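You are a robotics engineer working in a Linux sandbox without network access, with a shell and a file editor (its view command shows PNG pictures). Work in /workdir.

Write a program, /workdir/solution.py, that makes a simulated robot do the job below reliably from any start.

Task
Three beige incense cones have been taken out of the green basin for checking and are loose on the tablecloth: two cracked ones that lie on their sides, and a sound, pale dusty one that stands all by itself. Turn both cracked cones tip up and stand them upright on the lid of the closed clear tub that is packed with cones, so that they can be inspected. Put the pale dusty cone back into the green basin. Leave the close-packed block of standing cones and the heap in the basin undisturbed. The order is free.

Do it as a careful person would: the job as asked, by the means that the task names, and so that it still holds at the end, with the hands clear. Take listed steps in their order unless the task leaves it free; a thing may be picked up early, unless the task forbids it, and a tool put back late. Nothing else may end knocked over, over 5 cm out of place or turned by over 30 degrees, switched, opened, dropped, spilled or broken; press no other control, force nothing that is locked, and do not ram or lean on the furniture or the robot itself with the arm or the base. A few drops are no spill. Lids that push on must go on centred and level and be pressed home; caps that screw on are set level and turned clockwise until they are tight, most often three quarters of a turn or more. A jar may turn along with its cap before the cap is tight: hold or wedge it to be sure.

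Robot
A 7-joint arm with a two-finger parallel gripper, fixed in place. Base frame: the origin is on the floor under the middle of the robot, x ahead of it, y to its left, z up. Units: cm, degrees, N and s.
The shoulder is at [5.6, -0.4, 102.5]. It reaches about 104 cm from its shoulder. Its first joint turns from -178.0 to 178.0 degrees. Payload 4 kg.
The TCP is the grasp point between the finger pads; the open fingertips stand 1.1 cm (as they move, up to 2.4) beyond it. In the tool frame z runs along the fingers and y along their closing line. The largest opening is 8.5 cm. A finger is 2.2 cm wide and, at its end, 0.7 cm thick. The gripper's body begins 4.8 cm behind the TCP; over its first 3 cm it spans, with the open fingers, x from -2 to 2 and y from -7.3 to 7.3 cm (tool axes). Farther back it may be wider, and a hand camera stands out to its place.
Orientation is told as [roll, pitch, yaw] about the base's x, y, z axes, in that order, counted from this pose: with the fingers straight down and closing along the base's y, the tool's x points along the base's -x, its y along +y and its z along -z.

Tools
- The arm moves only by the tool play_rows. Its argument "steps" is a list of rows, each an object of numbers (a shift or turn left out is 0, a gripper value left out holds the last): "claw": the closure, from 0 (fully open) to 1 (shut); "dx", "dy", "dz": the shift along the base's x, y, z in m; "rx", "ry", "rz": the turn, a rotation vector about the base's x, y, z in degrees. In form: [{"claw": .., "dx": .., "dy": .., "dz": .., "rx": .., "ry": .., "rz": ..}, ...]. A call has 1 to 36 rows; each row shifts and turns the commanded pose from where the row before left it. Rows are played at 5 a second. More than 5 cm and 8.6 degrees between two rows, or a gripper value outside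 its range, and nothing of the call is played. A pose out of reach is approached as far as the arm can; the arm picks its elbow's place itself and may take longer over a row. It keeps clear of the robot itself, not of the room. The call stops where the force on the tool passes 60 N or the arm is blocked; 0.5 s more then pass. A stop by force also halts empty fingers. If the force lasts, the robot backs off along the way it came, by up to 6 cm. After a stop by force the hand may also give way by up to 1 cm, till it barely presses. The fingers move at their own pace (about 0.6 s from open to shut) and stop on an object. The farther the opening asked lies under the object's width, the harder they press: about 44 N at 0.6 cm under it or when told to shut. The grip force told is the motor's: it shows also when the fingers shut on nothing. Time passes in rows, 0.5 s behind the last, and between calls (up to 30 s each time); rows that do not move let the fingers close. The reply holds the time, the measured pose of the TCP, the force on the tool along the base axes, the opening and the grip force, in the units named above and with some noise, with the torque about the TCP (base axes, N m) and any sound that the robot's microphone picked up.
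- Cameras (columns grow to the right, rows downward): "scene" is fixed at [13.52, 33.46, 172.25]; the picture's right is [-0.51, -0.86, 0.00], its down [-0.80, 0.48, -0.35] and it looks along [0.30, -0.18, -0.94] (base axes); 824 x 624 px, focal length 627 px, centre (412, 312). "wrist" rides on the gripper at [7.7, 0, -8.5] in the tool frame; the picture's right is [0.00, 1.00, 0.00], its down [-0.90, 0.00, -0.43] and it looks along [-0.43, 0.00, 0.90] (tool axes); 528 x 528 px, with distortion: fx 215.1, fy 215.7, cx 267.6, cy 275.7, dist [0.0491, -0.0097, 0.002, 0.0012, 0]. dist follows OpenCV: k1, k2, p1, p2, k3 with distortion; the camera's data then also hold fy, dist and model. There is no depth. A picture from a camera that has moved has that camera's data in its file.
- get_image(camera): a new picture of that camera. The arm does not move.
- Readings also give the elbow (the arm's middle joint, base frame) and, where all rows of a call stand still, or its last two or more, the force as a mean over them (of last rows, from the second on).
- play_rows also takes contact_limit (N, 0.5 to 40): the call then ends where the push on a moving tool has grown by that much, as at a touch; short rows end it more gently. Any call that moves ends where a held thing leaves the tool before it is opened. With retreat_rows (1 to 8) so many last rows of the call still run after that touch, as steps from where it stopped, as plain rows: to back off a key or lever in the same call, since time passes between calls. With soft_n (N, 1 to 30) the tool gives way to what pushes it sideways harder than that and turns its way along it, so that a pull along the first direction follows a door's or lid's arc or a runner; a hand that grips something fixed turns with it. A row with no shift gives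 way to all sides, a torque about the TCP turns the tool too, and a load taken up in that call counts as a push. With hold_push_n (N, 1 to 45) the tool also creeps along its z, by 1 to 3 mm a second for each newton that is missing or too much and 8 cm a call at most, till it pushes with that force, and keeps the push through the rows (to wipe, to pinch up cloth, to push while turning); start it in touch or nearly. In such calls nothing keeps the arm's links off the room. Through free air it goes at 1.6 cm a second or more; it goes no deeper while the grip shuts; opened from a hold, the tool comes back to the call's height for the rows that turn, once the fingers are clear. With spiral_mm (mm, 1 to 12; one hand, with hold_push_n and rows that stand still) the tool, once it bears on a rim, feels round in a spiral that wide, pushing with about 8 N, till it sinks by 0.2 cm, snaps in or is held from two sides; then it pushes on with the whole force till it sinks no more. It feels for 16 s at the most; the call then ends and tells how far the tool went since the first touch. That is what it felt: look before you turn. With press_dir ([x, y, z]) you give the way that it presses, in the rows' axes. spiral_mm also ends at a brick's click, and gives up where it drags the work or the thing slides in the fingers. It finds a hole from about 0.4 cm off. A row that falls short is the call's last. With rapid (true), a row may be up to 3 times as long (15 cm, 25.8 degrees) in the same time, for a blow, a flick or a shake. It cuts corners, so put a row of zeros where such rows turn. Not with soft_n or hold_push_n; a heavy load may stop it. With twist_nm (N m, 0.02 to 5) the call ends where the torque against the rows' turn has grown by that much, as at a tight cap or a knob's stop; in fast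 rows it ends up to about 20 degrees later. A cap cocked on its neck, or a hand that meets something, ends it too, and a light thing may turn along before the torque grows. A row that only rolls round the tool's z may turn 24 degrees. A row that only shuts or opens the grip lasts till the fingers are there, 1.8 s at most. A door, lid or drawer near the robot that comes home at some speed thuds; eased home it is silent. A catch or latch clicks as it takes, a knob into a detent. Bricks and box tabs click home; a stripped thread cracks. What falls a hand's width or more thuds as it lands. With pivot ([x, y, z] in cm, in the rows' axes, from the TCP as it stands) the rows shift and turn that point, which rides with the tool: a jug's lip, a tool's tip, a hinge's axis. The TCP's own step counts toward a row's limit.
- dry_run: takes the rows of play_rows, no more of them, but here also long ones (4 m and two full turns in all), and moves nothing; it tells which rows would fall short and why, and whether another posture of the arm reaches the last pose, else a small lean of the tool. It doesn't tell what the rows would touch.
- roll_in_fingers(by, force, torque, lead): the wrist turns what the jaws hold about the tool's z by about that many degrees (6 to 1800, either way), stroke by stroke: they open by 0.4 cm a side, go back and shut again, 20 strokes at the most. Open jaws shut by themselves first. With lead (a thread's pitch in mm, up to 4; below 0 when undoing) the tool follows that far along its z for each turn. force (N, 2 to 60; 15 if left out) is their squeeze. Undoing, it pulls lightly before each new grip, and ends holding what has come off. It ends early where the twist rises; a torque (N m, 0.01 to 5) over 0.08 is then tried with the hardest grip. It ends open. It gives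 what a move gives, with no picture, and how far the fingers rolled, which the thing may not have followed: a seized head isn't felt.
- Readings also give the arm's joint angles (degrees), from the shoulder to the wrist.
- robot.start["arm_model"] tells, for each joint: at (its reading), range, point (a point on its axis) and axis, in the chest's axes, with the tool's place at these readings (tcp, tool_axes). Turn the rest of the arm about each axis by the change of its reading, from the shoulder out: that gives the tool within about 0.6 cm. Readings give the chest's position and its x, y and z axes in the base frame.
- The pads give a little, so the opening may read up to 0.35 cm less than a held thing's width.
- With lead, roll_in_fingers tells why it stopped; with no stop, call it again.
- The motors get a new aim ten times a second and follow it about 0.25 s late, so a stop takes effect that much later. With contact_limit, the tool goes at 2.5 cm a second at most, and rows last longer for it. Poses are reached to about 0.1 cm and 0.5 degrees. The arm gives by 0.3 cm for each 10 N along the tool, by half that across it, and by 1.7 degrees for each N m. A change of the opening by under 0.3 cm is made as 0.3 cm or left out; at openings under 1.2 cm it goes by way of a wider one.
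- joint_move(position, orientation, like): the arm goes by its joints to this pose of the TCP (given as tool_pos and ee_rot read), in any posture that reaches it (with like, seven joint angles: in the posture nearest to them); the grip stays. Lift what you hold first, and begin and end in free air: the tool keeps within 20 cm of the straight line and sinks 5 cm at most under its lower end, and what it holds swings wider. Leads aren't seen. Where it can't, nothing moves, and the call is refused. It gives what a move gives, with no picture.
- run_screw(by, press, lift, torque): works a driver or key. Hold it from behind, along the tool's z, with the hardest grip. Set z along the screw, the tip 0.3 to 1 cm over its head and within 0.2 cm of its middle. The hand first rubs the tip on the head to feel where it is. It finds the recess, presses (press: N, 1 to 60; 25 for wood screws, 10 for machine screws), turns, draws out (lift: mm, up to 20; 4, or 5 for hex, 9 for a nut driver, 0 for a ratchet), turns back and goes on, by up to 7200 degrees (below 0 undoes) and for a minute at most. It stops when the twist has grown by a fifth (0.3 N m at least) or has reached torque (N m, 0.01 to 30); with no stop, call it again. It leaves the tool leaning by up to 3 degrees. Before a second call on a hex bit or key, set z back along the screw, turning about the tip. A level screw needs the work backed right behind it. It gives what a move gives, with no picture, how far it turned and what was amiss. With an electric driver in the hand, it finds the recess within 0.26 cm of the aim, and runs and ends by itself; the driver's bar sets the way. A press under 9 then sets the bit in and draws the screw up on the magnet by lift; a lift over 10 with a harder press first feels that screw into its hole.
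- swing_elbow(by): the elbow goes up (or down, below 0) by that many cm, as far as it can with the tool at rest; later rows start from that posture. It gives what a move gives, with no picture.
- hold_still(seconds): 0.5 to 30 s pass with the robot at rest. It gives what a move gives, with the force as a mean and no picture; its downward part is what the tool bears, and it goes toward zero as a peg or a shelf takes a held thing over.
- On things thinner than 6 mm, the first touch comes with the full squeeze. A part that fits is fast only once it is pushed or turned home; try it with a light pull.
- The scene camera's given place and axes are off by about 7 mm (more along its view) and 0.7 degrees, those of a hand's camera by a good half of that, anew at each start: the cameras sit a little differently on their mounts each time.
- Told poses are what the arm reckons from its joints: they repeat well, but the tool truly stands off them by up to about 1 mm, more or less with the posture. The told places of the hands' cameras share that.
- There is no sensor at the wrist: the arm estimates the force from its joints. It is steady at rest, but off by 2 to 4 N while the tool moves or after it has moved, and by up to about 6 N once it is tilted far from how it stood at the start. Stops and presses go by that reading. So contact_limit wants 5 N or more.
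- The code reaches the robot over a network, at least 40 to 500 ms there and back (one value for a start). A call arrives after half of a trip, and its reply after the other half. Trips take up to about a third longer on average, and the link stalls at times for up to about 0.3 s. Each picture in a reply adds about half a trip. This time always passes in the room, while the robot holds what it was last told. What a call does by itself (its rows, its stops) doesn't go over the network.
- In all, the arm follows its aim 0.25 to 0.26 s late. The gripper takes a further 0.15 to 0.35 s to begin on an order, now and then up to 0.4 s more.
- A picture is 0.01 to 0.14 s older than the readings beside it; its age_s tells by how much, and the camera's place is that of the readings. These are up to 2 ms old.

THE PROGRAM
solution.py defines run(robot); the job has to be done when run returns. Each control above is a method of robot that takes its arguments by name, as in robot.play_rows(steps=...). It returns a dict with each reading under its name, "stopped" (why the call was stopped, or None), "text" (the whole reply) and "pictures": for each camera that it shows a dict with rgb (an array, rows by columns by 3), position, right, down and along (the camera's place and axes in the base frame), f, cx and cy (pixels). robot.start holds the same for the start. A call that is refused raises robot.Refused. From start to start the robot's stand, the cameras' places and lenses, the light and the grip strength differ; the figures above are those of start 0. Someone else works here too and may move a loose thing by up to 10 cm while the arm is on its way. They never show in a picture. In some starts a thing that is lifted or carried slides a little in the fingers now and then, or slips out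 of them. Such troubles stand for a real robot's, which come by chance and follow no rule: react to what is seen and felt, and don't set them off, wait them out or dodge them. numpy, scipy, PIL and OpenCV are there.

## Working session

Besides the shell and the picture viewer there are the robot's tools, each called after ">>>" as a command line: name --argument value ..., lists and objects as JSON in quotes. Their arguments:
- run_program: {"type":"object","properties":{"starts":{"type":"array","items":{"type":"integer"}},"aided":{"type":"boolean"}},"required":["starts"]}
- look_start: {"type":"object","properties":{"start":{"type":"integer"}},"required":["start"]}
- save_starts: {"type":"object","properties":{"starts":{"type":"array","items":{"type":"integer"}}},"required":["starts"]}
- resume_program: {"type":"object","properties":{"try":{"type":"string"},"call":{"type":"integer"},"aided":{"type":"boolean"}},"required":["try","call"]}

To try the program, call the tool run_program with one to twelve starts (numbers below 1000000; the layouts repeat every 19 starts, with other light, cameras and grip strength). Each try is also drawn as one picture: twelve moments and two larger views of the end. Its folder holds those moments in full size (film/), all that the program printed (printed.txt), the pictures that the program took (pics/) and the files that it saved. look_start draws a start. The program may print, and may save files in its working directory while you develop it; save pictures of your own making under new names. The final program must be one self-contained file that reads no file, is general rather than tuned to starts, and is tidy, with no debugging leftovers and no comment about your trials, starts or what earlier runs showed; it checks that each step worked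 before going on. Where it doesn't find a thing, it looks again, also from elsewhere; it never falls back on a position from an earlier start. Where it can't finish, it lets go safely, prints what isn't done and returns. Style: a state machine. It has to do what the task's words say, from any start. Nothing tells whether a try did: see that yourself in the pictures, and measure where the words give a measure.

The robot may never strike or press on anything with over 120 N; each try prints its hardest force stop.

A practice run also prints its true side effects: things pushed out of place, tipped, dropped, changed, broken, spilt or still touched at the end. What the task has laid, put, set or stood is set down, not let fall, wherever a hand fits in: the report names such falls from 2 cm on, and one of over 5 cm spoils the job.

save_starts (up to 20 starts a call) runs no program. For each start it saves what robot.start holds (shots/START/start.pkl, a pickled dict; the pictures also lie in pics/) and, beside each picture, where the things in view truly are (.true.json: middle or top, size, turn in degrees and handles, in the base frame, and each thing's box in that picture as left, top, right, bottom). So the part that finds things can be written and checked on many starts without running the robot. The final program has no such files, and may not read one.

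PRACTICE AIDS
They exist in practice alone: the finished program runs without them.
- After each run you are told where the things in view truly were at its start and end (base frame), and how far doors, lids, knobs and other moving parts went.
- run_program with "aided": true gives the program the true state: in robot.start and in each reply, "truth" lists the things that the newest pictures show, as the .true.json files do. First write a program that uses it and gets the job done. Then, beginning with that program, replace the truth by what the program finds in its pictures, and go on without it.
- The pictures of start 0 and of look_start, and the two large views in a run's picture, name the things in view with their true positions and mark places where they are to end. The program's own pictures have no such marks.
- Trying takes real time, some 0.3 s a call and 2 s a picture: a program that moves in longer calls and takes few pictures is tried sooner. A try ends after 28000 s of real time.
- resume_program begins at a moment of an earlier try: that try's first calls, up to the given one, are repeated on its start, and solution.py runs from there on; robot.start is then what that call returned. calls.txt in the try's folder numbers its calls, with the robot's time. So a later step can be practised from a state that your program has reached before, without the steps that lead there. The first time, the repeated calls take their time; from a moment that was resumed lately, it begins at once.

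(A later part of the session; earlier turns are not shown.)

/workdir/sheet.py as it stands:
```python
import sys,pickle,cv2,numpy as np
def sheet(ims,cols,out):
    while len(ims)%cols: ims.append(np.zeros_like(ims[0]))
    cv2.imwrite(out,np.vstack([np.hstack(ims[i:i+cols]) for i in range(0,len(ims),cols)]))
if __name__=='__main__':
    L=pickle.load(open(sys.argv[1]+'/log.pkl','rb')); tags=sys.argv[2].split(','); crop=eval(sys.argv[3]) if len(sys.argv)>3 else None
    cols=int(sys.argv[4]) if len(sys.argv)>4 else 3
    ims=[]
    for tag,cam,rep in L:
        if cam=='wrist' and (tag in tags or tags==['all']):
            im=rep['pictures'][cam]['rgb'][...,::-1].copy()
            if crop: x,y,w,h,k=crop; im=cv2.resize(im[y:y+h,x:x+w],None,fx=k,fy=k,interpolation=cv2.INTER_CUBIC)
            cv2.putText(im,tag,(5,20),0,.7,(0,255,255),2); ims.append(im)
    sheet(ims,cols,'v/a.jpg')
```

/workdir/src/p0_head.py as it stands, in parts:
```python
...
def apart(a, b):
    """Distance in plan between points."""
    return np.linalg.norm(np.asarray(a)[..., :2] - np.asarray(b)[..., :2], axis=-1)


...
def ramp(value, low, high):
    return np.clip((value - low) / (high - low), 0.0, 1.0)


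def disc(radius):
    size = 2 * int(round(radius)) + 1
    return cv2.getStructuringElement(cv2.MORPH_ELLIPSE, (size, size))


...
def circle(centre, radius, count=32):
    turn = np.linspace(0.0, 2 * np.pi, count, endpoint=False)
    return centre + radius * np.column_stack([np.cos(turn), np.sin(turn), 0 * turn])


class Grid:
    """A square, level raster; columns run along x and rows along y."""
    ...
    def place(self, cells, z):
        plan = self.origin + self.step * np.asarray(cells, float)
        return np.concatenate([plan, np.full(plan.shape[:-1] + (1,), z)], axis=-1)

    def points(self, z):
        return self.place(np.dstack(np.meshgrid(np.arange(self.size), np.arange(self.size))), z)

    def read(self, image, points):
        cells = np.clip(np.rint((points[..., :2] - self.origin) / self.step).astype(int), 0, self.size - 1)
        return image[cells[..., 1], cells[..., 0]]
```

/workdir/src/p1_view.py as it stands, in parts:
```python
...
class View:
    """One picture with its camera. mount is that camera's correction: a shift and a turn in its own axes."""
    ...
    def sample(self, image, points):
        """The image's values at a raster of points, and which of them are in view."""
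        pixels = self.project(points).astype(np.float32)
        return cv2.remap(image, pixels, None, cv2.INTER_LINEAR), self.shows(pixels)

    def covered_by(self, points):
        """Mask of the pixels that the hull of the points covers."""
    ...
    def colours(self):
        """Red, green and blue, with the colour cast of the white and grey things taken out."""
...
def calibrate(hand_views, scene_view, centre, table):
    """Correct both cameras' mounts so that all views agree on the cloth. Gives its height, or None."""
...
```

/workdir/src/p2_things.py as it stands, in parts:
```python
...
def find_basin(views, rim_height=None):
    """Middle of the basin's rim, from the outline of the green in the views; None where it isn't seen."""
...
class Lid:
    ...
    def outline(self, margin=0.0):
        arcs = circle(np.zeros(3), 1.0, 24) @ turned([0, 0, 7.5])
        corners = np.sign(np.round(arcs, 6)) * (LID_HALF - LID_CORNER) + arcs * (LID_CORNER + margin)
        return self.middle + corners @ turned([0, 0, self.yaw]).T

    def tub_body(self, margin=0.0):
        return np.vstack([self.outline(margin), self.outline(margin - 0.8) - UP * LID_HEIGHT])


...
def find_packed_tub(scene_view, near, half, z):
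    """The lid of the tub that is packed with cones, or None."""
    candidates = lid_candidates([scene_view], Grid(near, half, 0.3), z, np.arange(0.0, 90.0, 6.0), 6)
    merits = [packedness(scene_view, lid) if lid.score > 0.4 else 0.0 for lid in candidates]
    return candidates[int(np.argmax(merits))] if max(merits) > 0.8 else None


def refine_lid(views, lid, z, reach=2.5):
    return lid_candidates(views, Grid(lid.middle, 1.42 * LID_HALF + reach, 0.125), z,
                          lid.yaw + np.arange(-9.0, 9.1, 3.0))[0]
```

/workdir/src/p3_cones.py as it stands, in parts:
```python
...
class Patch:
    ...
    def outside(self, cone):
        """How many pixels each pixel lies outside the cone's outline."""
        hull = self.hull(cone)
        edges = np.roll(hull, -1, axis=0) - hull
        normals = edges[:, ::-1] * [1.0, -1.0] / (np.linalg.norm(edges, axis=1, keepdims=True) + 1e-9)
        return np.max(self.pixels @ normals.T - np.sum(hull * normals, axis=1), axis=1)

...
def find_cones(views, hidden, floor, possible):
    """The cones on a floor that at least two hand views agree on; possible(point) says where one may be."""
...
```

>>> run_program --starts '[19]' --aided true

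```text
start 19: the program ran to its end; ended at 49 s after 49 calls; force stops 0; side effects: none; picture: runs/006_start19/film.png
truly, at the start (base frame, cm): cracked cone middle [55.9, 13.3, 76.6], turned -44.0 degrees; tub lid middle [63.6, 2.9, 81.7], turned -45.0 degrees; cracked cone middle [56.0, 20.4, 76.6], turned -71.0 degrees; dusty cone middle [45.2, 17.0, 78.1], turned -45.0 degrees; basin middle [33.8, 35.4, 80.6], turned -45.0 degrees; incense cone middle [23.7, 40.3, 78.6], turned -86.0 degrees; incense cone middle [25.2, 38.8, 79.3], turned 100.0 degrees; incense cone middle [24.1, 33.3, 78.5], turned -104.0 degrees; incense cone middle [26.0, 36.4, 78.6], turned 93.0 degrees; incense cone middle [24.4, 37.8, 78.8], turned 16.0 degrees; incense cone middle [23.7, 39.1, 78.7], turned -40.0 degrees; incense cone middle [28.1, 33.3, 79.0], turned -152.0 degrees; incense cone middle [24.4, 34.5, 78.6], turned 106.0 degrees; incense cone middle [26.2, 28.5, 78.4], turned -165.0 degrees; incense cone middle [25.4, 40.9, 78.9], turned 53.0 degrees; incense cone middle [23.5, 31.6, 77.9], turned -129.0 degrees
truly, at the end (base frame, cm): cracked cone middle [55.9, 13.3, 76.6], turned -44.0 degrees; tub lid middle [63.6, 2.9, 81.7], turned -45.0 degrees; cracked cone middle [56.0, 20.4, 76.6], turned -71.0 degrees; dusty cone middle [37.7, 29.5, 79.7], turned -35.0 degrees; basin middle [33.8, 35.4, 80.6], turned -45.0 degrees; incense cone middle [39.9, 32.6, 78.7], turned -129.0 degrees; incense cone middle [34.3, 33.4, 78.8], turned 7.0 degrees; incense cone middle [36.0, 35.5, 78.6], turned -69.0 degrees; incense cone middle [37.8, 33.9, 78.6], turned 48.0 degrees; incense cone middle [35.3, 33.8, 77.9], turned 56.0 degrees; incense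 cone middle [36.6, 28.9, 78.5], turned -153.0 degrees; incense cone middle [36.9, 31.6, 78.2], turned 99.0 degrees; incense cone middle [36.1, 36.5, 79.2], turned -81.0 degrees; incense cone middle [32.3, 34.6, 79.1], turned -35.0 degrees; incense cone middle [42.5, 31.1, 78.6], turned 59.0 degrees; incense cone middle [39.6, 35.8, 78.6], turned 43.0 degrees
05  0.08  0.  ] [-0.14 -0.    0.3 ]
      low cracked cone [55.9, 13.3, 76.6] -44.0 101 [75.3, 78.0]
      low cracked cone [56.0, 20.4, 76.6] -71.0 100 [75.1, 78.0]
      low dusty cone [37.0, 32.0, 85.0] -45.0 0 [82.9, 87.1]
touch 44.9 [36.97, 32.07, 83.04] [0.1, 0.1, 134.8] F [-1.4, 0.6, -0.2] gap 1.2 42.6 [67.5, 36.7, 32.2, 104.8, -26.1, 46.1, -67.1] stopped in row 23: the force on the tool changed by as much as was asked; the commanded pose now lies on the row's line, as far along as the tool got []
    err [-0.03  0.07  2.07] [-0.14  0.   -0.2 ]
      down cracked cone [55.9, 13.3, 76.6] -44.0 101 [75.3, 78.0]
      down cracked cone [56.0, 20.4, 76.6] -71.0 100 [75.1, 78.0]
      down dusty cone [37.1, 32.0, 81.1] -45.0 0 [79.0, 83.1]
[('i', [36.9, 31.6, 78.3], 78), ('i', [39.9, 32.6, 78.7], 106), ('i', [34.3, 33.4, 78.8], 88), ('i', [37.8, 33.9, 78.6], 94), ('i', [36.0, 35.5, 78.6], 133), ('i', [36.5, 32.7, 77.6], 78), ('i', [36.6, 28.9, 78.5], 107), ('i', [37.8, 30.7, 77.2], 111), ('i', [34.6, 30.4, 78.3], 36), ('i', [39.9, 30.3, 78.2], 48), ('i', [40.1, 31.5, 77.9], 65)]
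grip 46.4 [36.97, 32.08, 83.05] [0.0, 0.1, 134.8] F [-1.4, 0.4, -0.1] gap 2.68 0.1 [67.5, 36.7, 32.2, 104.8, -26.1, 46.1, -67.1] None []
      open cracked cone [55.9, 13.3, 76.6] -44.0 101 [75.3, 78.0]
      open cracked cone [56.0, 20.4, 76.6] -71.0 100 [75.1, 78.0]
      open dusty cone [37.7, 29.5, 79.7] -35.0 65 [77.8, 81.7]
[('i', [36.9, 31.6, 78.2], 78), ('i', [39.9, 32.6, 78.7], 106), ('i', [35.3, 33.8, 77.9], 137), ('i', [34.3, 33.4, 78.8], 87), ('i', [37.8, 33.9, 78.6], 94), ('i', [36.0, 35.5, 78.6], 133), ('i', [36.5, 32.7, 77.6], 78), ('i', [36.6, 28.9, 78.5], 107), ('i', [37.8, 30.7, 77.2], 111), ('i', [34.7, 30.4, 78.3], 36), ('i', [39.9, 30.3, 78.2], 47)]
move 48.7 [36.97, 32.04, 91.11] [-0.2, 0.1, 135.2] F [0.5, 1.7, -1.8] gap 2.68 0.1 [70.3, 29.1, 35.9, 99.7, -19.7, 57.5, -71.9] None []
    err [ 0.   -0.04  0.06] [ 0.07 -0.21  0.2 ]
      off cracked cone [55.9, 13.3, 76.6] -44.0 101 [75.3, 78.0]
      off cracked cone [56.0, 20.4, 76.6] -71.0 100 [75.1, 78.0]
      off dusty cone [37.7, 29.5, 79.7] -35.0 65 [77.8, 81.7]
[('i', [39.9, 32.6, 78.7], 106), ('i', [34.3, 33.4, 78.8], 87), ('i', [36.0, 35.5, 78.6], 133), ('i', [37.8, 33.9, 78.6], 94), ('i', [35.3, 33.8, 77.9], 137), ('i', [36.6, 28.9, 78.5], 107), ('i', [36.9, 31.6, 78.2], 78), ('i', [36.1, 36.5, 79.2], 69), ('i', [32.3, 34.6, 79.1], 81), ('i', [42.5, 31.1, 78.6], 160), ('i', [39.6, 35.8, 78.6], 86)]
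```

```bash
cd /workdir; grep -v "cracked\|  err" runs/006_start19/printed.txt | cut -c1-900 | sed -n '2,6p;/ pre /,/ over /p' | cut -c1-700; python3 sheet.py runs/006_start19 s0,s1,s2,s3,h0,h1,pre,grip,over,down,open,off "(0,0,528,400,.9)"
```

```text
{'stopped': None, 'text': 'every row is in reach', 'every row is in reach': ''}
{'stopped': None, 'text': 'would fall short: row 2, 3 (row 2: joint 6, 7 at its end (1 is at the shoulder); short by 0.2 cm and 51.0 degrees; no clear posture reaches the last pose from here)', 'would fall short': 'row 2, 3 (row 2: joint 6, 7 at its end (1 is at the shoulder); short by 0.2 cm and 51.0 degrees; no clear posture reaches the last pose from here)'}
{'stopped': None, 'text': 'would fall short: row 3 (row 3: joint 6, 7 at its end (1 is at the shoulder); short by 0.2 cm and 34.0 degrees; another posture of the arm reaches the last pose)', 'would fall short': 'row 3 (row 3: joint 6, 7 at its end (1 is at the shoulder); short by 0.2 cm and 34.0 degrees; another posture of the arm reaches the last pose)'}
move 5.2 [59.18, 8.19, 94.47] [0.0, 0.0, -45.0] F [0.7, 1.5, -1.2] gap 8.52 0.1 [6.7, 35.7, -3.3, 75.4, 2.0, 69.0, 124.9] None []
      s0 dusty cone [45.2, 17.0, 78.1] -45.0 0 [76.0, 80.1]
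      pre dusty cone [45.2, 17.0, 78.1] -45.0 0 [76.0, 80.1]
move 30.0 [45.12, 17.03, 80.03] [-0.1, -0.1, 134.9] F [-0.9, 1.5, -0.4] gap 3.24 0.1 [43.6, 38.0, 29.7, 110.0, -28.9, 39.5, -41.4] None []
      at dusty cone [45.2, 17.0, 78.1] -45.0 0 [76.0, 80.1]
grip 32.3 [45.13, 17.02, 80.07] [-0.1, -0.2, 134.9] F [-2.6, 2.3, 2.3] gap 1.24 42.7 [43.4, 38.0, 29.6, 109.9, -28.9, 39.7, -41.3] None []
      grip dusty cone [45.2, 16.9, 78.1] -45.0 0 [76.0, 80.1]
move 33.6 [45.2, 16.91, 81.87] [-0.1, 0.4, 134.8] F [-0.3, 2.1, -2.0] gap 1.24 42.7 [45.7, 36.2, 32.6, 109.4, -27.9, 42.0, -42.2] None []
      lift dusty cone [45.3, 16.8, 79.9] -45.0 1 [77.8, 82.0]
move 35.1 [45.28, 17.02, 90.59] [0.0, 0.0, 135.3] F [-0.2, 1.2, -1.8] gap 1.2 42.8 [49.4, 27.9, 37.4, 103.3, -20.2, 55.6, -48.3] None []
move 37.5 [37.02, 31.98, 90.4] [0.1, -0.4, 134.7] F [-0.6, 1.3, -0.9] gap 1.2 42.6 [70.2, 30.0, 36.5, 100.0, -21.2, 57.1, -70.8] None []
      over dusty cone [37.1, 31.9, 88.4] -45.0 0 [86.3, 90.5]
```

View /workdir/v/a.jpg

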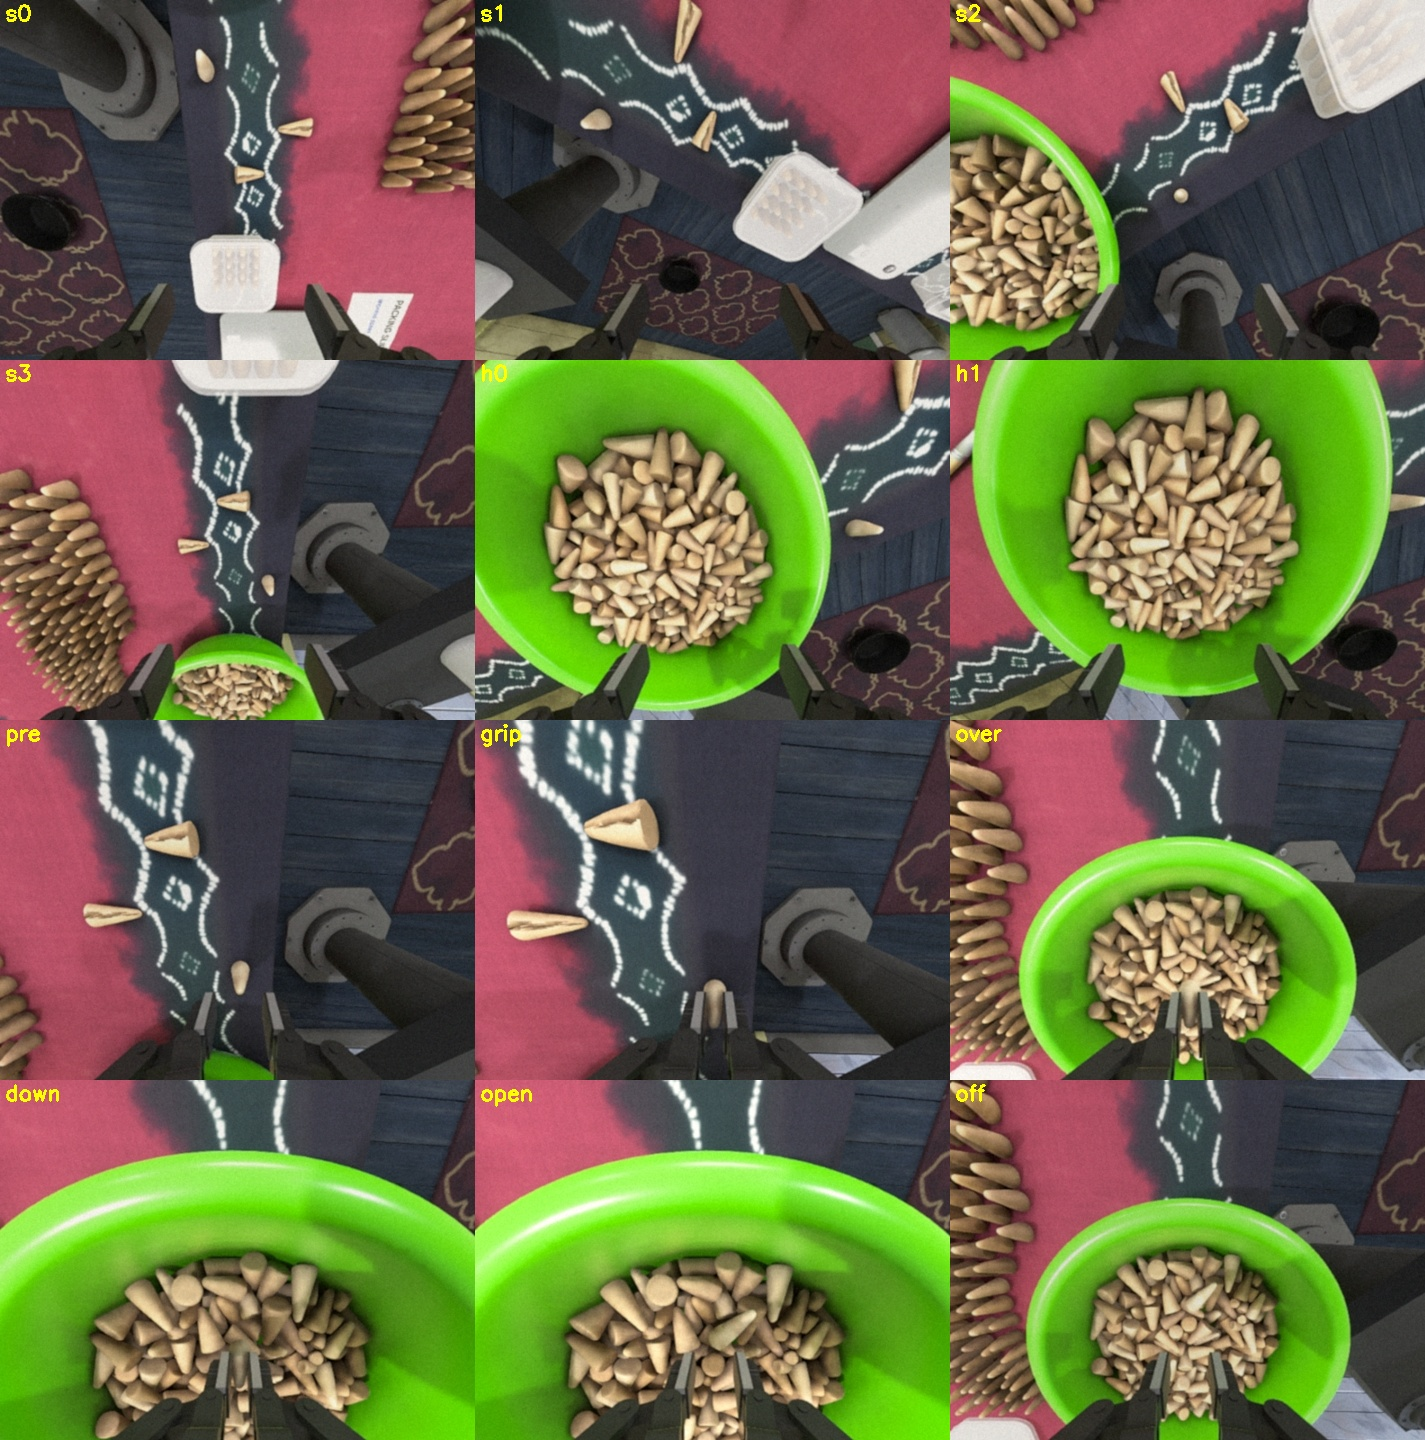

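```bash
cd /workdir; python3 - <<'E'
s=open('src/p3_cones.py').read()
s=s.replace('''        """How many pixels each pixel lies outside the cone's outline."""''','''        """How many pixels each pixel lies outside the cone's outline, which blur widens a little."""''')
s=s.replace("np.sum(hull * normals, axis=1), axis=1)","np.sum(hull * normals, axis=1), axis=1) - 0.5")
s+='''
def heap_heights(views, grid, table):
    """Height of the heap over a grid: the level at which the views agree best."""
    levels, costs = table + np.arange(0.4, 8.0, 0.15), []
    for z in levels:
        plans = np.array([view.sample(view.colours[1], grid.points(z))[0] for view in views])
        plans /= np.array([cv2.GaussianBlur(plan, (0, 0), 2.0 / grid.step) for plan in plans]) + 10.0
        costs.append(cv2.GaussianBlur(np.minimum(plans.std(axis=0), 0.15), (0, 0), 0.3 / grid.step))
    return cv2.medianBlur(levels[np.argmin(costs, axis=0)].astype(np.float32), 5)


def hollow_in_heap(views, near, table):
    """A place on the heap from where a cone can't tumble far, with the height that its foot may go to."""
    grid = Grid(near, 7.0, 0.125)
    heights = heap_heights(views, grid, table)
    foot = np.maximum(cv2.dilate(heights, disc(1.0 / grid.step)), cv2.dilate(heights, disc(2.2 / grid.step)) - 1.0)
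    tumble = foot - cv2.GaussianBlur(heights, (0, 0), 1.8 / grid.step)
    distance = apart(grid.points(table), near)
    row, column = np.unravel_index(np.argmin(tumble + 0.05 * distance + 9.0 * (distance > 3.0)), heights.shape)
    return grid.place([column, row], float(foot[row, column]))

'''
open('src/p3_cones.py','w').write(s)
E
cat > t_heap.py <<'E'
import pickle,json,time
exec(''.join(open(f'src/{n}.py').read() for n in('p0_head','p1_view','p2_things','p3_cones')))
np.set_printoptions(precision=2,suppress=True,linewidth=200)
L=pickle.load(open('runs/006_start19/log.pkl','rb'))
mw,ms=np.zeros(6),np.zeros(6)
V={(t,c):View(r['pictures'][c],mw if c=='wrist' else ms,c=='wrist') for t,c,r in L}
hv=[V[t,'wrist'] for t in('s0','s1','s2','s3')]
z=calibrate(hv,V['s3','scene'],np.array([54,13,0.]),77.5); print(z,mw,ms)
for t in('s0','s1','s2','s3'): print(find_packed_tub(V[t,'scene'],[50,10],60,z+LID_HEIGHT))
lid=Lid(np.array([63,3,z+6.1]),42.)
lid=refine_lid(hv,lid,z+LID_HEIGHT); print(lid)
b=find_basin([V['s3','scene']],z+BASIN_WIDEST);print(b,find_basin(hv[:4],z+BASIN_WIDEST))
def hid(v):
    m=v.covered_by(lid.tub_body(.3))|v.covered_by(circle(b,BASIN_RADIUS)); m[FINGER_ROW+20:]=1; return m
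for c in find_cones(hv,[hid(v) for v in hv],z,lambda p:apart(p,[54,13])<14): print(c.middle,c.azimuth,round(c.radius,2),round(c.length,2),round(c.misfit,3),round(c.yellowness,3))
H=[V[f'h{k}','wrist'] for k in range(4)]
print(find_basin(H,z+BASIN_WIDEST))
g=Grid([37,32],7,.125); t0=time.time()
h=heap_heights(H,g,z); print(time.time()-t0, h[g.size//2-8:g.size//2+9:4,g.size//2-8:g.size//2+9:4])
print(hollow_in_heap(H,np.array([37,32,0.]),z),hollow_in_heap(H[:3],np.array([37,32,0.]),z))
o=np.hstack([H[0].sample(H[0].rgb[...,::-1].copy(),g.points(79.))[0],cv2.applyColorMap((ramp(h,76,82)*255).astype('u1'),cv2.COLORMAP_TURBO),cv2.applyColorMap((ramp(heap_heights(H[:3],g,z),76,82)*255).astype('u1'),cv2.COLORMAP_TURBO)])
cv2.imwrite('v/a.jpg',cv2.resize(o,None,fx=3,fy=3))
E
python3 t_heap.py
```

```text
76.00081975843999 [ 0.11 -0.31 -0.47  0.    0.02 -0.  ] [ 0. -0.  0.  0. -0.  0.]
None
None
Lid(middle=array([62.3,  4.3, 82.1]), yaw=42.0, score=0.8689628839492798)
Lid(middle=array([62.3,  4.3, 82.1]), yaw=48.0, score=0.5084851384162903)
Lid(middle=array([63.38,  3.25, 82.1 ]), yaw=45.0, score=0.2723750174045563)
[33.05 36.63 84.7 ] [33.77 34.86 84.7 ]
[45.3  17.03 77.93] None 0.89 3.86 0.054 0.042
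[55.98 20.31 76.6 ] -133.42508471809114 0.94 3.74 0.052 0.056
[55.98 13.41 76.66] 46.31688554500408 1.09 3.78 0.054 0.055
[33.6  35.49 84.7 ]
0.22501635551452637 [[78.2  78.2  78.35 78.2  78.05]
 [78.35 78.5  78.5  78.5  78.35]
 [78.8  78.65 78.5  78.5  78.5 ]
 [78.95 78.8  78.65 79.25 79.1 ]
 [79.25 79.1  79.1  79.25 79.25]]
[38.12 30.62 78.35] [37.12 30.62 78.35]
```

View /workdir/v/a.jpg

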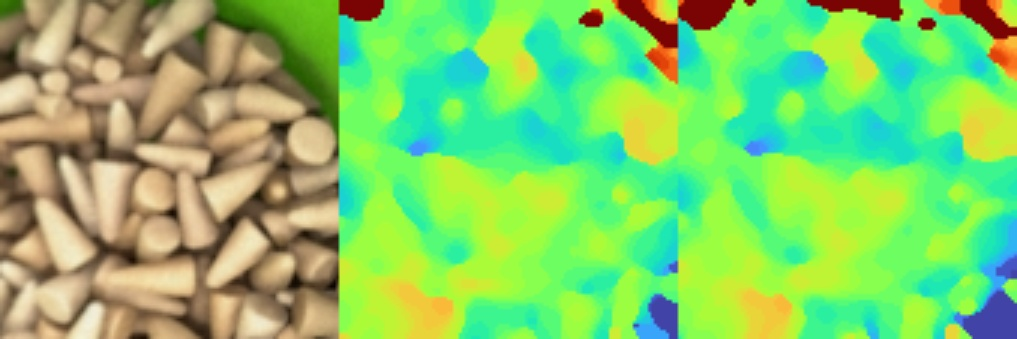

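```bash
cd /workdir && ls -la . src dev runs && cat src/p0_head.py src/p1_view.py
```

```text
.:
total 64
drwxr-xr-x  9 agent agent 4096 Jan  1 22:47 .
drwxr-xr-x 22 root  root  4096 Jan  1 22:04 ..
drwxr-xr-x  2 agent agent 4096 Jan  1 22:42 dev
-rw-r--r--  1 agent agent 1439 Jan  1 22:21 kin.py
drwxr-xr-x  2 agent agent 4096 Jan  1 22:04 pics
drwxr-xr-x  5 agent agent 4096 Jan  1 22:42 runs
-rw-r--r--  1 agent agent  795 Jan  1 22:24 sheet.py
drwxr-xr-x 62 agent agent 4096 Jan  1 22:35 shots
-rw-r--r--  1 agent agent 3696 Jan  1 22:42 solution.py
drwxr-xr-x  2 agent agent 4096 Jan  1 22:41 src
drwxr-xr-x  3 agent agent 4096 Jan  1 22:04 start0
-rw-r--r--  1 agent agent 1190 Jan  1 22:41 t_cal.py
-rw-r--r--  1 agent agent 1628 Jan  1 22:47 t_heap.py
-rw-r--r--  1 agent agent  883 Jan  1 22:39 t_scene.py
-rw-r--r--  1 agent agent  183 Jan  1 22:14 util.py
drwxr-xr-x  2 agent agent 4096 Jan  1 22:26 v

dev:
total 24
drwxr-xr-x 2 agent agent 4096 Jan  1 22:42 .
drwxr-xr-x 9 agent agent 4096 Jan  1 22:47 ..
-rw-r--r-- 1 agent agent 2168 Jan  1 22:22 base.py
-rw-r--r-- 1 agent agent 1439 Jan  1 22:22 e1.py
-rw-r--r-- 1 agent agent 1519 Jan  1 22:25 e2.py
-rw-r--r-- 1 agent agent 1528 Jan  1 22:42 e3.py

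runs:
total 20
drwxr-xr-x 5 agent agent 4096 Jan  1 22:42 .
drwxr-xr-x 9 agent agent 4096 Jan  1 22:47 ..
drwxr-xr-x 4 agent agent 4096 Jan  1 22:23 002_start0
drwxr-xr-x 4 agent agent 4096 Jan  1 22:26 003_start0
drwxr-xr-x 4 agent agent 4096 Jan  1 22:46 006_start19

src:
total 44
drwxr-xr-x 2 agent agent 4096 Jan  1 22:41 .
drwxr-xr-x 9 agent agent 4096 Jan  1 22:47 ..
-rw-r--r-- 1 agent agent 3823 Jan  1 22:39 p0_head.py
-rw-r--r-- 1 agent agent 8400 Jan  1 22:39 p1_view.py
-rw-r--r-- 1 agent agent 5661 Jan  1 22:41 p2_things.py
-rw-r--r-- 1 agent agent 9619 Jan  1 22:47 p3_cones.py
"""Stand two cracked incense cones on the lid of the packed tub, and put the dusty one into the basin.

The program is a state machine (class Job). Units are cm, degrees and N, in the robot's base frame.
A lying cone is pinched on its flanks from above, with the hand camera on the side of its tip. The
hand then swings nearly level, which turns the cone tip up, and lowers it until it meets the lid.
"""
from dataclasses import dataclass, field, replace
from functools import cached_property

import cv2
import numpy as np
from scipy.optimize import least_squares, linear_sum_assignment
from scipy.spatial.transform import Rotation

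# Sizes of the things.
BASIN_RADIUS, BASIN_FOOT_RADIUS, BASIN_HEIGHT = 14.95, 12.5, 9.2
BASIN_WIDEST = 8.7                  # height at which the rim stands out farthest
LID_HALF, LID_CORNER, LID_HEIGHT = 5.75, 2.3, 6.1
CONE_RADIUS, CONE_LENGTH, CONE_TIP_RADIUS = 0.95, 3.8, 0.33
BLOCK_HEIGHT = 4.4

# Sizes of the hand, in the tool frame.
PAD_END, PAD_HALF_WIDTH, FULL_GAP = 2.37, 1.1, 8.5
HAND_CAMERA = np.array([7.7, 0.0, -8.5])
FINGER_ROW = 285                    # below this row of its picture the hand camera sees the hand

UP = np.array([0.0, 0.0, 1.0])
TOOL_AT_ZERO = np.diag([-1.0, 1.0, -1.0])


# ---------------------------------------------------------------- geometry

def heading(azimuth):
    return np.array([np.cos(np.radians(azimuth)), np.sin(np.radians(azimuth)), 0.0])


def azimuth_of(vector):
    return float(np.degrees(np.arctan2(vector[1], vector[0])))


def wrap(angle):
    return (angle + 180.0) % 360.0 - 180.0


def unit(vector):
    return vector / np.linalg.norm(vector)


def apart(a, b):
    """Distance in plan between points."""
    return np.linalg.norm(np.asarray(a)[..., :2] - np.asarray(b)[..., :2], axis=-1)


def at_height(point, z):
    return np.array([point[0], point[1], z], float)


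def angle_between(a, b):
    return float(np.degrees(np.arccos(np.clip(unit(a) @ unit(b), -1.0, 1.0))))


def turned(vector):
    """Rotation matrix of a rotation vector in degrees."""
    return cv2.Rodrigues(np.radians(np.asarray(vector, float)))[0]


def tool_axes(azimuth, tilt):
    """Tool axes with the camera's side toward azimuth and the hand's body leaning that way by tilt."""
    side, lean = heading(azimuth), np.radians(tilt)
    x = side * np.cos(lean) - UP * np.sin(lean)
    z = -side * np.sin(lean) - UP * np.cos(lean)
    return np.column_stack([x, np.cross(z, x), z])


def ramp(value, low, high):
    return np.clip((value - low) / (high - low), 0.0, 1.0)


def disc(radius):
    size = 2 * int(round(radius)) + 1
    return cv2.getStructuringElement(cv2.MORPH_ELLIPSE, (size, size))


def opened(mask, radius):
    return cv2.morphologyEx(mask.astype(np.uint8), cv2.MORPH_OPEN, disc(radius))


def grown(mask, radius):
    return cv2.dilate(mask.astype(np.uint8), disc(radius))


def circle(centre, radius, count=32):
    turn = np.linspace(0.0, 2 * np.pi, count, endpoint=False)
    return centre + radius * np.column_stack([np.cos(turn), np.sin(turn), 0 * turn])


class Grid:
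    """A square, level raster; columns run along x and rows along y."""

    def __init__(self, centre, half, step):
        self.step, self.size = step, 2 * int(half / step) + 1
        self.origin = np.asarray(centre[:2], float) - step * (self.size // 2)

    def place(self, cells, z):
        plan = self.origin + self.step * np.asarray(cells, float)
        return np.concatenate([plan, np.full(plan.shape[:-1] + (1,), z)], axis=-1)

    def points(self, z):
        return self.place(np.dstack(np.meshgrid(np.arange(self.size), np.arange(self.size))), z)

    def read(self, image, points):
        cells = np.clip(np.rint((points[..., :2] - self.origin) / self.step).astype(int), 0, self.size - 1)
        return image[cells[..., 1], cells[..., 0]]


# ---------------------------------------------------------------- pictures

class View:
    """One picture with its camera. mount is that camera's correction: a shift and a turn in its own axes."""

    def __init__(self, picture, mount, on_hand):
        self.rgb = np.asarray(picture["rgb"])
        self.mount, self.on_hand = mount, on_hand
        self.told_position = np.array(picture["position"], float)
        told = np.column_stack([picture["right"], picture["down"], picture["along"]])
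        self.told_axes = Rotation.from_matrix(told).as_matrix()
        self.focal = np.array([picture["f"], picture.get("fy", picture["f"])], float)
        self.centre = np.array([picture["cx"], picture["cy"]], float) - 0.5
        self.dist = np.array(picture.get("dist", np.zeros(5)), float)
        self.shape = self.rgb.shape[:2]

    def frame(self, mount=None):
        mount = self.mount if mount is None else mount
        return self.told_position + self.told_axes @ mount[:3], self.told_axes @ turned(mount[3:])

    def project(self, points):
        position, axes = self.frame()
        local = (points - position) @ axes
        depth = np.maximum(local[..., 2], 0.1)
        x, y = local[..., 0] / depth, local[..., 1] / depth
        k1, k2, p1, p2, k3 = self.dist
        r2 = np.minimum(x * x + y * y, 4.0)
        radial = 1 + r2 * (k1 + r2 * (k2 + r2 * k3))
        bent = np.stack([x * radial + 2 * p1 * x * y + p2 * (r2 + 2 * x * x),
                         y * radial + 2 * p2 * x * y + p1 * (r2 + 2 * y * y)], axis=-1)
        return np.clip(bent * self.focal + self.centre, -2e3, 3e3)

    def sight_lines(self, pixels):
        """Directions of pixels in the camera's own axes."""
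        plain = ((np.asarray(pixels, float) - self.centre) / self.focal).reshape(-1, 1, 2)
        straight = cv2.undistortPoints(plain, np.eye(3), self.dist).reshape(-1, 2)
        return np.column_stack([straight, np.ones(len(straight))])

    def meet(self, lines, z, mount=None):
        """Where sight lines meet the level z."""
        position, axes = self.frame(mount)
        rays = lines @ axes.T
        return position + rays * ((z - position[2]) / np.minimum(rays[:, 2], -1e-3))[:, None]

    def on_level(self, pixels, z):
        return self.meet(self.sight_lines(pixels), z)

    def scale_at(self, point):
        """Pixels per cm at a point."""
        position, axes = self.frame()
        return self.focal[0] / max((point - position) @ axes[:, 2], 1.0)

    def shows(self, pixels, margin=2):
        bottom = FINGER_ROW if self.on_hand else self.shape[0]
        return np.all((pixels >= margin) & (pixels < np.array([self.shape[1], bottom]) - margin), axis=-1)

    def sample(self, image, points):
        """The image's values at a raster of points, and which of them are in view."""
        pixels = self.project(points).astype(np.float32)
        return cv2.remap(image, pixels, None, cv2.INTER_LINEAR), self.shows(pixels)

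    def covered_by(self, points):
        """Mask of the pixels that the hull of the points covers."""
        mask = np.zeros(self.shape, np.uint8)
        position, axes = self.frame()
        points = points[(points - position) @ axes[:, 2] > 1.0]
        if len(points) > 2:
            cv2.fillConvexPoly(mask, cv2.convexHull(np.rint(self.project(points)).astype(np.int32)), 1)
        return mask > 0

    @cached_property
    def colours(self):
        """Red, green and blue, with the colour cast of the white and grey things taken out."""
        smooth = cv2.GaussianBlur(self.rgb.astype(np.float32), (0, 0), 0.6)
        low, high = smooth.min(axis=2), smooth.max(axis=2)
        grey = smooth[(low > 100) & (high < 245) & (low > 0.86 * high)]
        if len(grey) > 150:
            gain = np.median(grey.mean(axis=1, keepdims=True) / grey, axis=0)
            unclipped = 1.0 - ramp(low, 225.0, 250.0)[..., None]
            smooth = smooth * (1.0 + (gain - 1.0) * unclipped)
        return cv2.split(smooth.astype(np.float32))

    @cached_property
    def yellowness(self):
        red, green, blue = self.colours
        return (green - blue) / (red + green + blue + 120.0)

    @cached_property
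    def beige(self):
        red, green, _ = self.colours
        return ramp(self.yellowness, 0.010, 0.028) * ramp(red - green, -4.0, 3.0) * ramp(red, 55.0, 85.0)

    @cached_property
    def lightness(self):
        return np.minimum.reduce(self.colours)

    @cached_property
    def green(self):
        red, green, blue = self.colours
        return (green > 1.2 * red) & (green > 1.7 * blue) & (green > 60)

    @cached_property
    def red(self):
        red, green, blue = self.colours
        return (red > 1.5 * green) & (red > 1.2 * blue) & (red > 95) & (blue > 0.95 * green)


def match_cloth(views, grid, z, reach):
    """Spots of the cloth's pattern that two views share, as (view, other view, sight lines in each)."""
    points, half, reach = grid.points(z), 14, int(reach / grid.step)
    plans, usable = [], []
    for view in views:
        plan, seen = view.sample(view.colours[1], points)
        raised = view.green | (opened(view.beige > 0.5, 1) > 0)
        clutter = view.sample(raised.astype(np.uint8), points)[0] | opened(plan > 120, 0.8 / grid.step) | ~seen
        plans.append(cv2.GaussianBlur(plan, (0, 0), 1.0))
        usable.append(1 - grown(np.pad(clutter[1:-1, 1:-1], 1, constant_values=1), half))
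    matches = []
    for i, first in enumerate(views[:-1]):
        corners = cv2.goodFeaturesToTrack(plans[i], 70, 0.05, 10, mask=usable[i], blockSize=9)
        corners = np.zeros((0, 2), int) if corners is None else corners.reshape(-1, 2).astype(int)
        for j in range(i + 1, len(views)):
            padded, pairs = np.pad(plans[j], reach), []
            for x, y in corners:
                patch = plans[i][y - half:y + half + 1, x - half:x + half + 1]
                if not usable[j][y, x] or patch.std() < 15:
                    continue
                window = padded[y - half:y + half + 2 * reach + 1, x - half:x + half + 2 * reach + 1]
                score = cv2.matchTemplate(window, patch, cv2.TM_CCOEFF_NORMED)
                _, best, _, (u, v) = cv2.minMaxLoc(score)
                if best > 0.85 and 0 < u < 2 * reach and 0 < v < 2 * reach:
                    fine = [summit(score[v, u - 1:u + 2]), summit(score[v - 1:v + 2, u])]
                    pairs.append([[x, y], np.array([x + u, y + v]) - reach + fine])
            if len(pairs) > 3:
                places = grid.place(np.array(pairs), z)
                matches.append((i, j, first.sight_lines(first.project(places[:, 0])),
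                                views[j].sight_lines(views[j].project(places[:, 1]))))
    return matches


def summit(three):
    """Offset of the top of the parabola through three values."""
    return 0.5 * (three[0] - three[2]) / min(three[0] - 2 * three[1] + three[2], -1e-9)


def calibrate(hand_views, scene_view, centre, table):
    """Correct both cameras' mounts so that all views agree on the cloth. Gives its height, or None."""
    views, grid = hand_views + [scene_view], Grid(centre, 24.0, 0.1)
    spread = np.concatenate([[0.4] * 6, [0.8] * 6, [3.0], ([0.05] * 3 + [0.08] * 3) * len(hand_views)])
    state = np.zeros(len(spread))

    def mismatch(state, matches):
        values = state * spread
        mounts = list(values[:6] + values[13:].reshape(-1, 6)) + [values[6:12]]
        z = table + values[12]
        return np.vstack([views[i].meet(a, z, mounts[i]) - views[j].meet(b, z, mounts[j])
                          for i, j, a, b in matches])[:, :2]

    def residuals(state, matches, tolerance):
        error = mismatch(state, matches) / tolerance
        size = np.sum(error ** 2, axis=1, keepdims=True) + 1e-9
        return np.concatenate([(error * np.sqrt(np.log1p(size) / size)).ravel(), state])

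    for reach, tolerance in ((2.8, 0.3), (0.8, 0.1), (0.4, 0.05)):
        matches = match_cloth(views, grid, table + state[12] * spread[12], reach)
        if len(matches) < 3:
            return None
        state = least_squares(residuals, state, args=(matches, tolerance), max_nfev=25).x
        hand_views[0].mount[:], scene_view.mount[:] = state[:6] * spread[:6], state[6:12] * spread[6:12]
    agreeing = np.sum(np.linalg.norm(mismatch(state, matches), axis=1) < 0.08)
    return table + state[12] * spread[12] if agreeing > 50 else None
```

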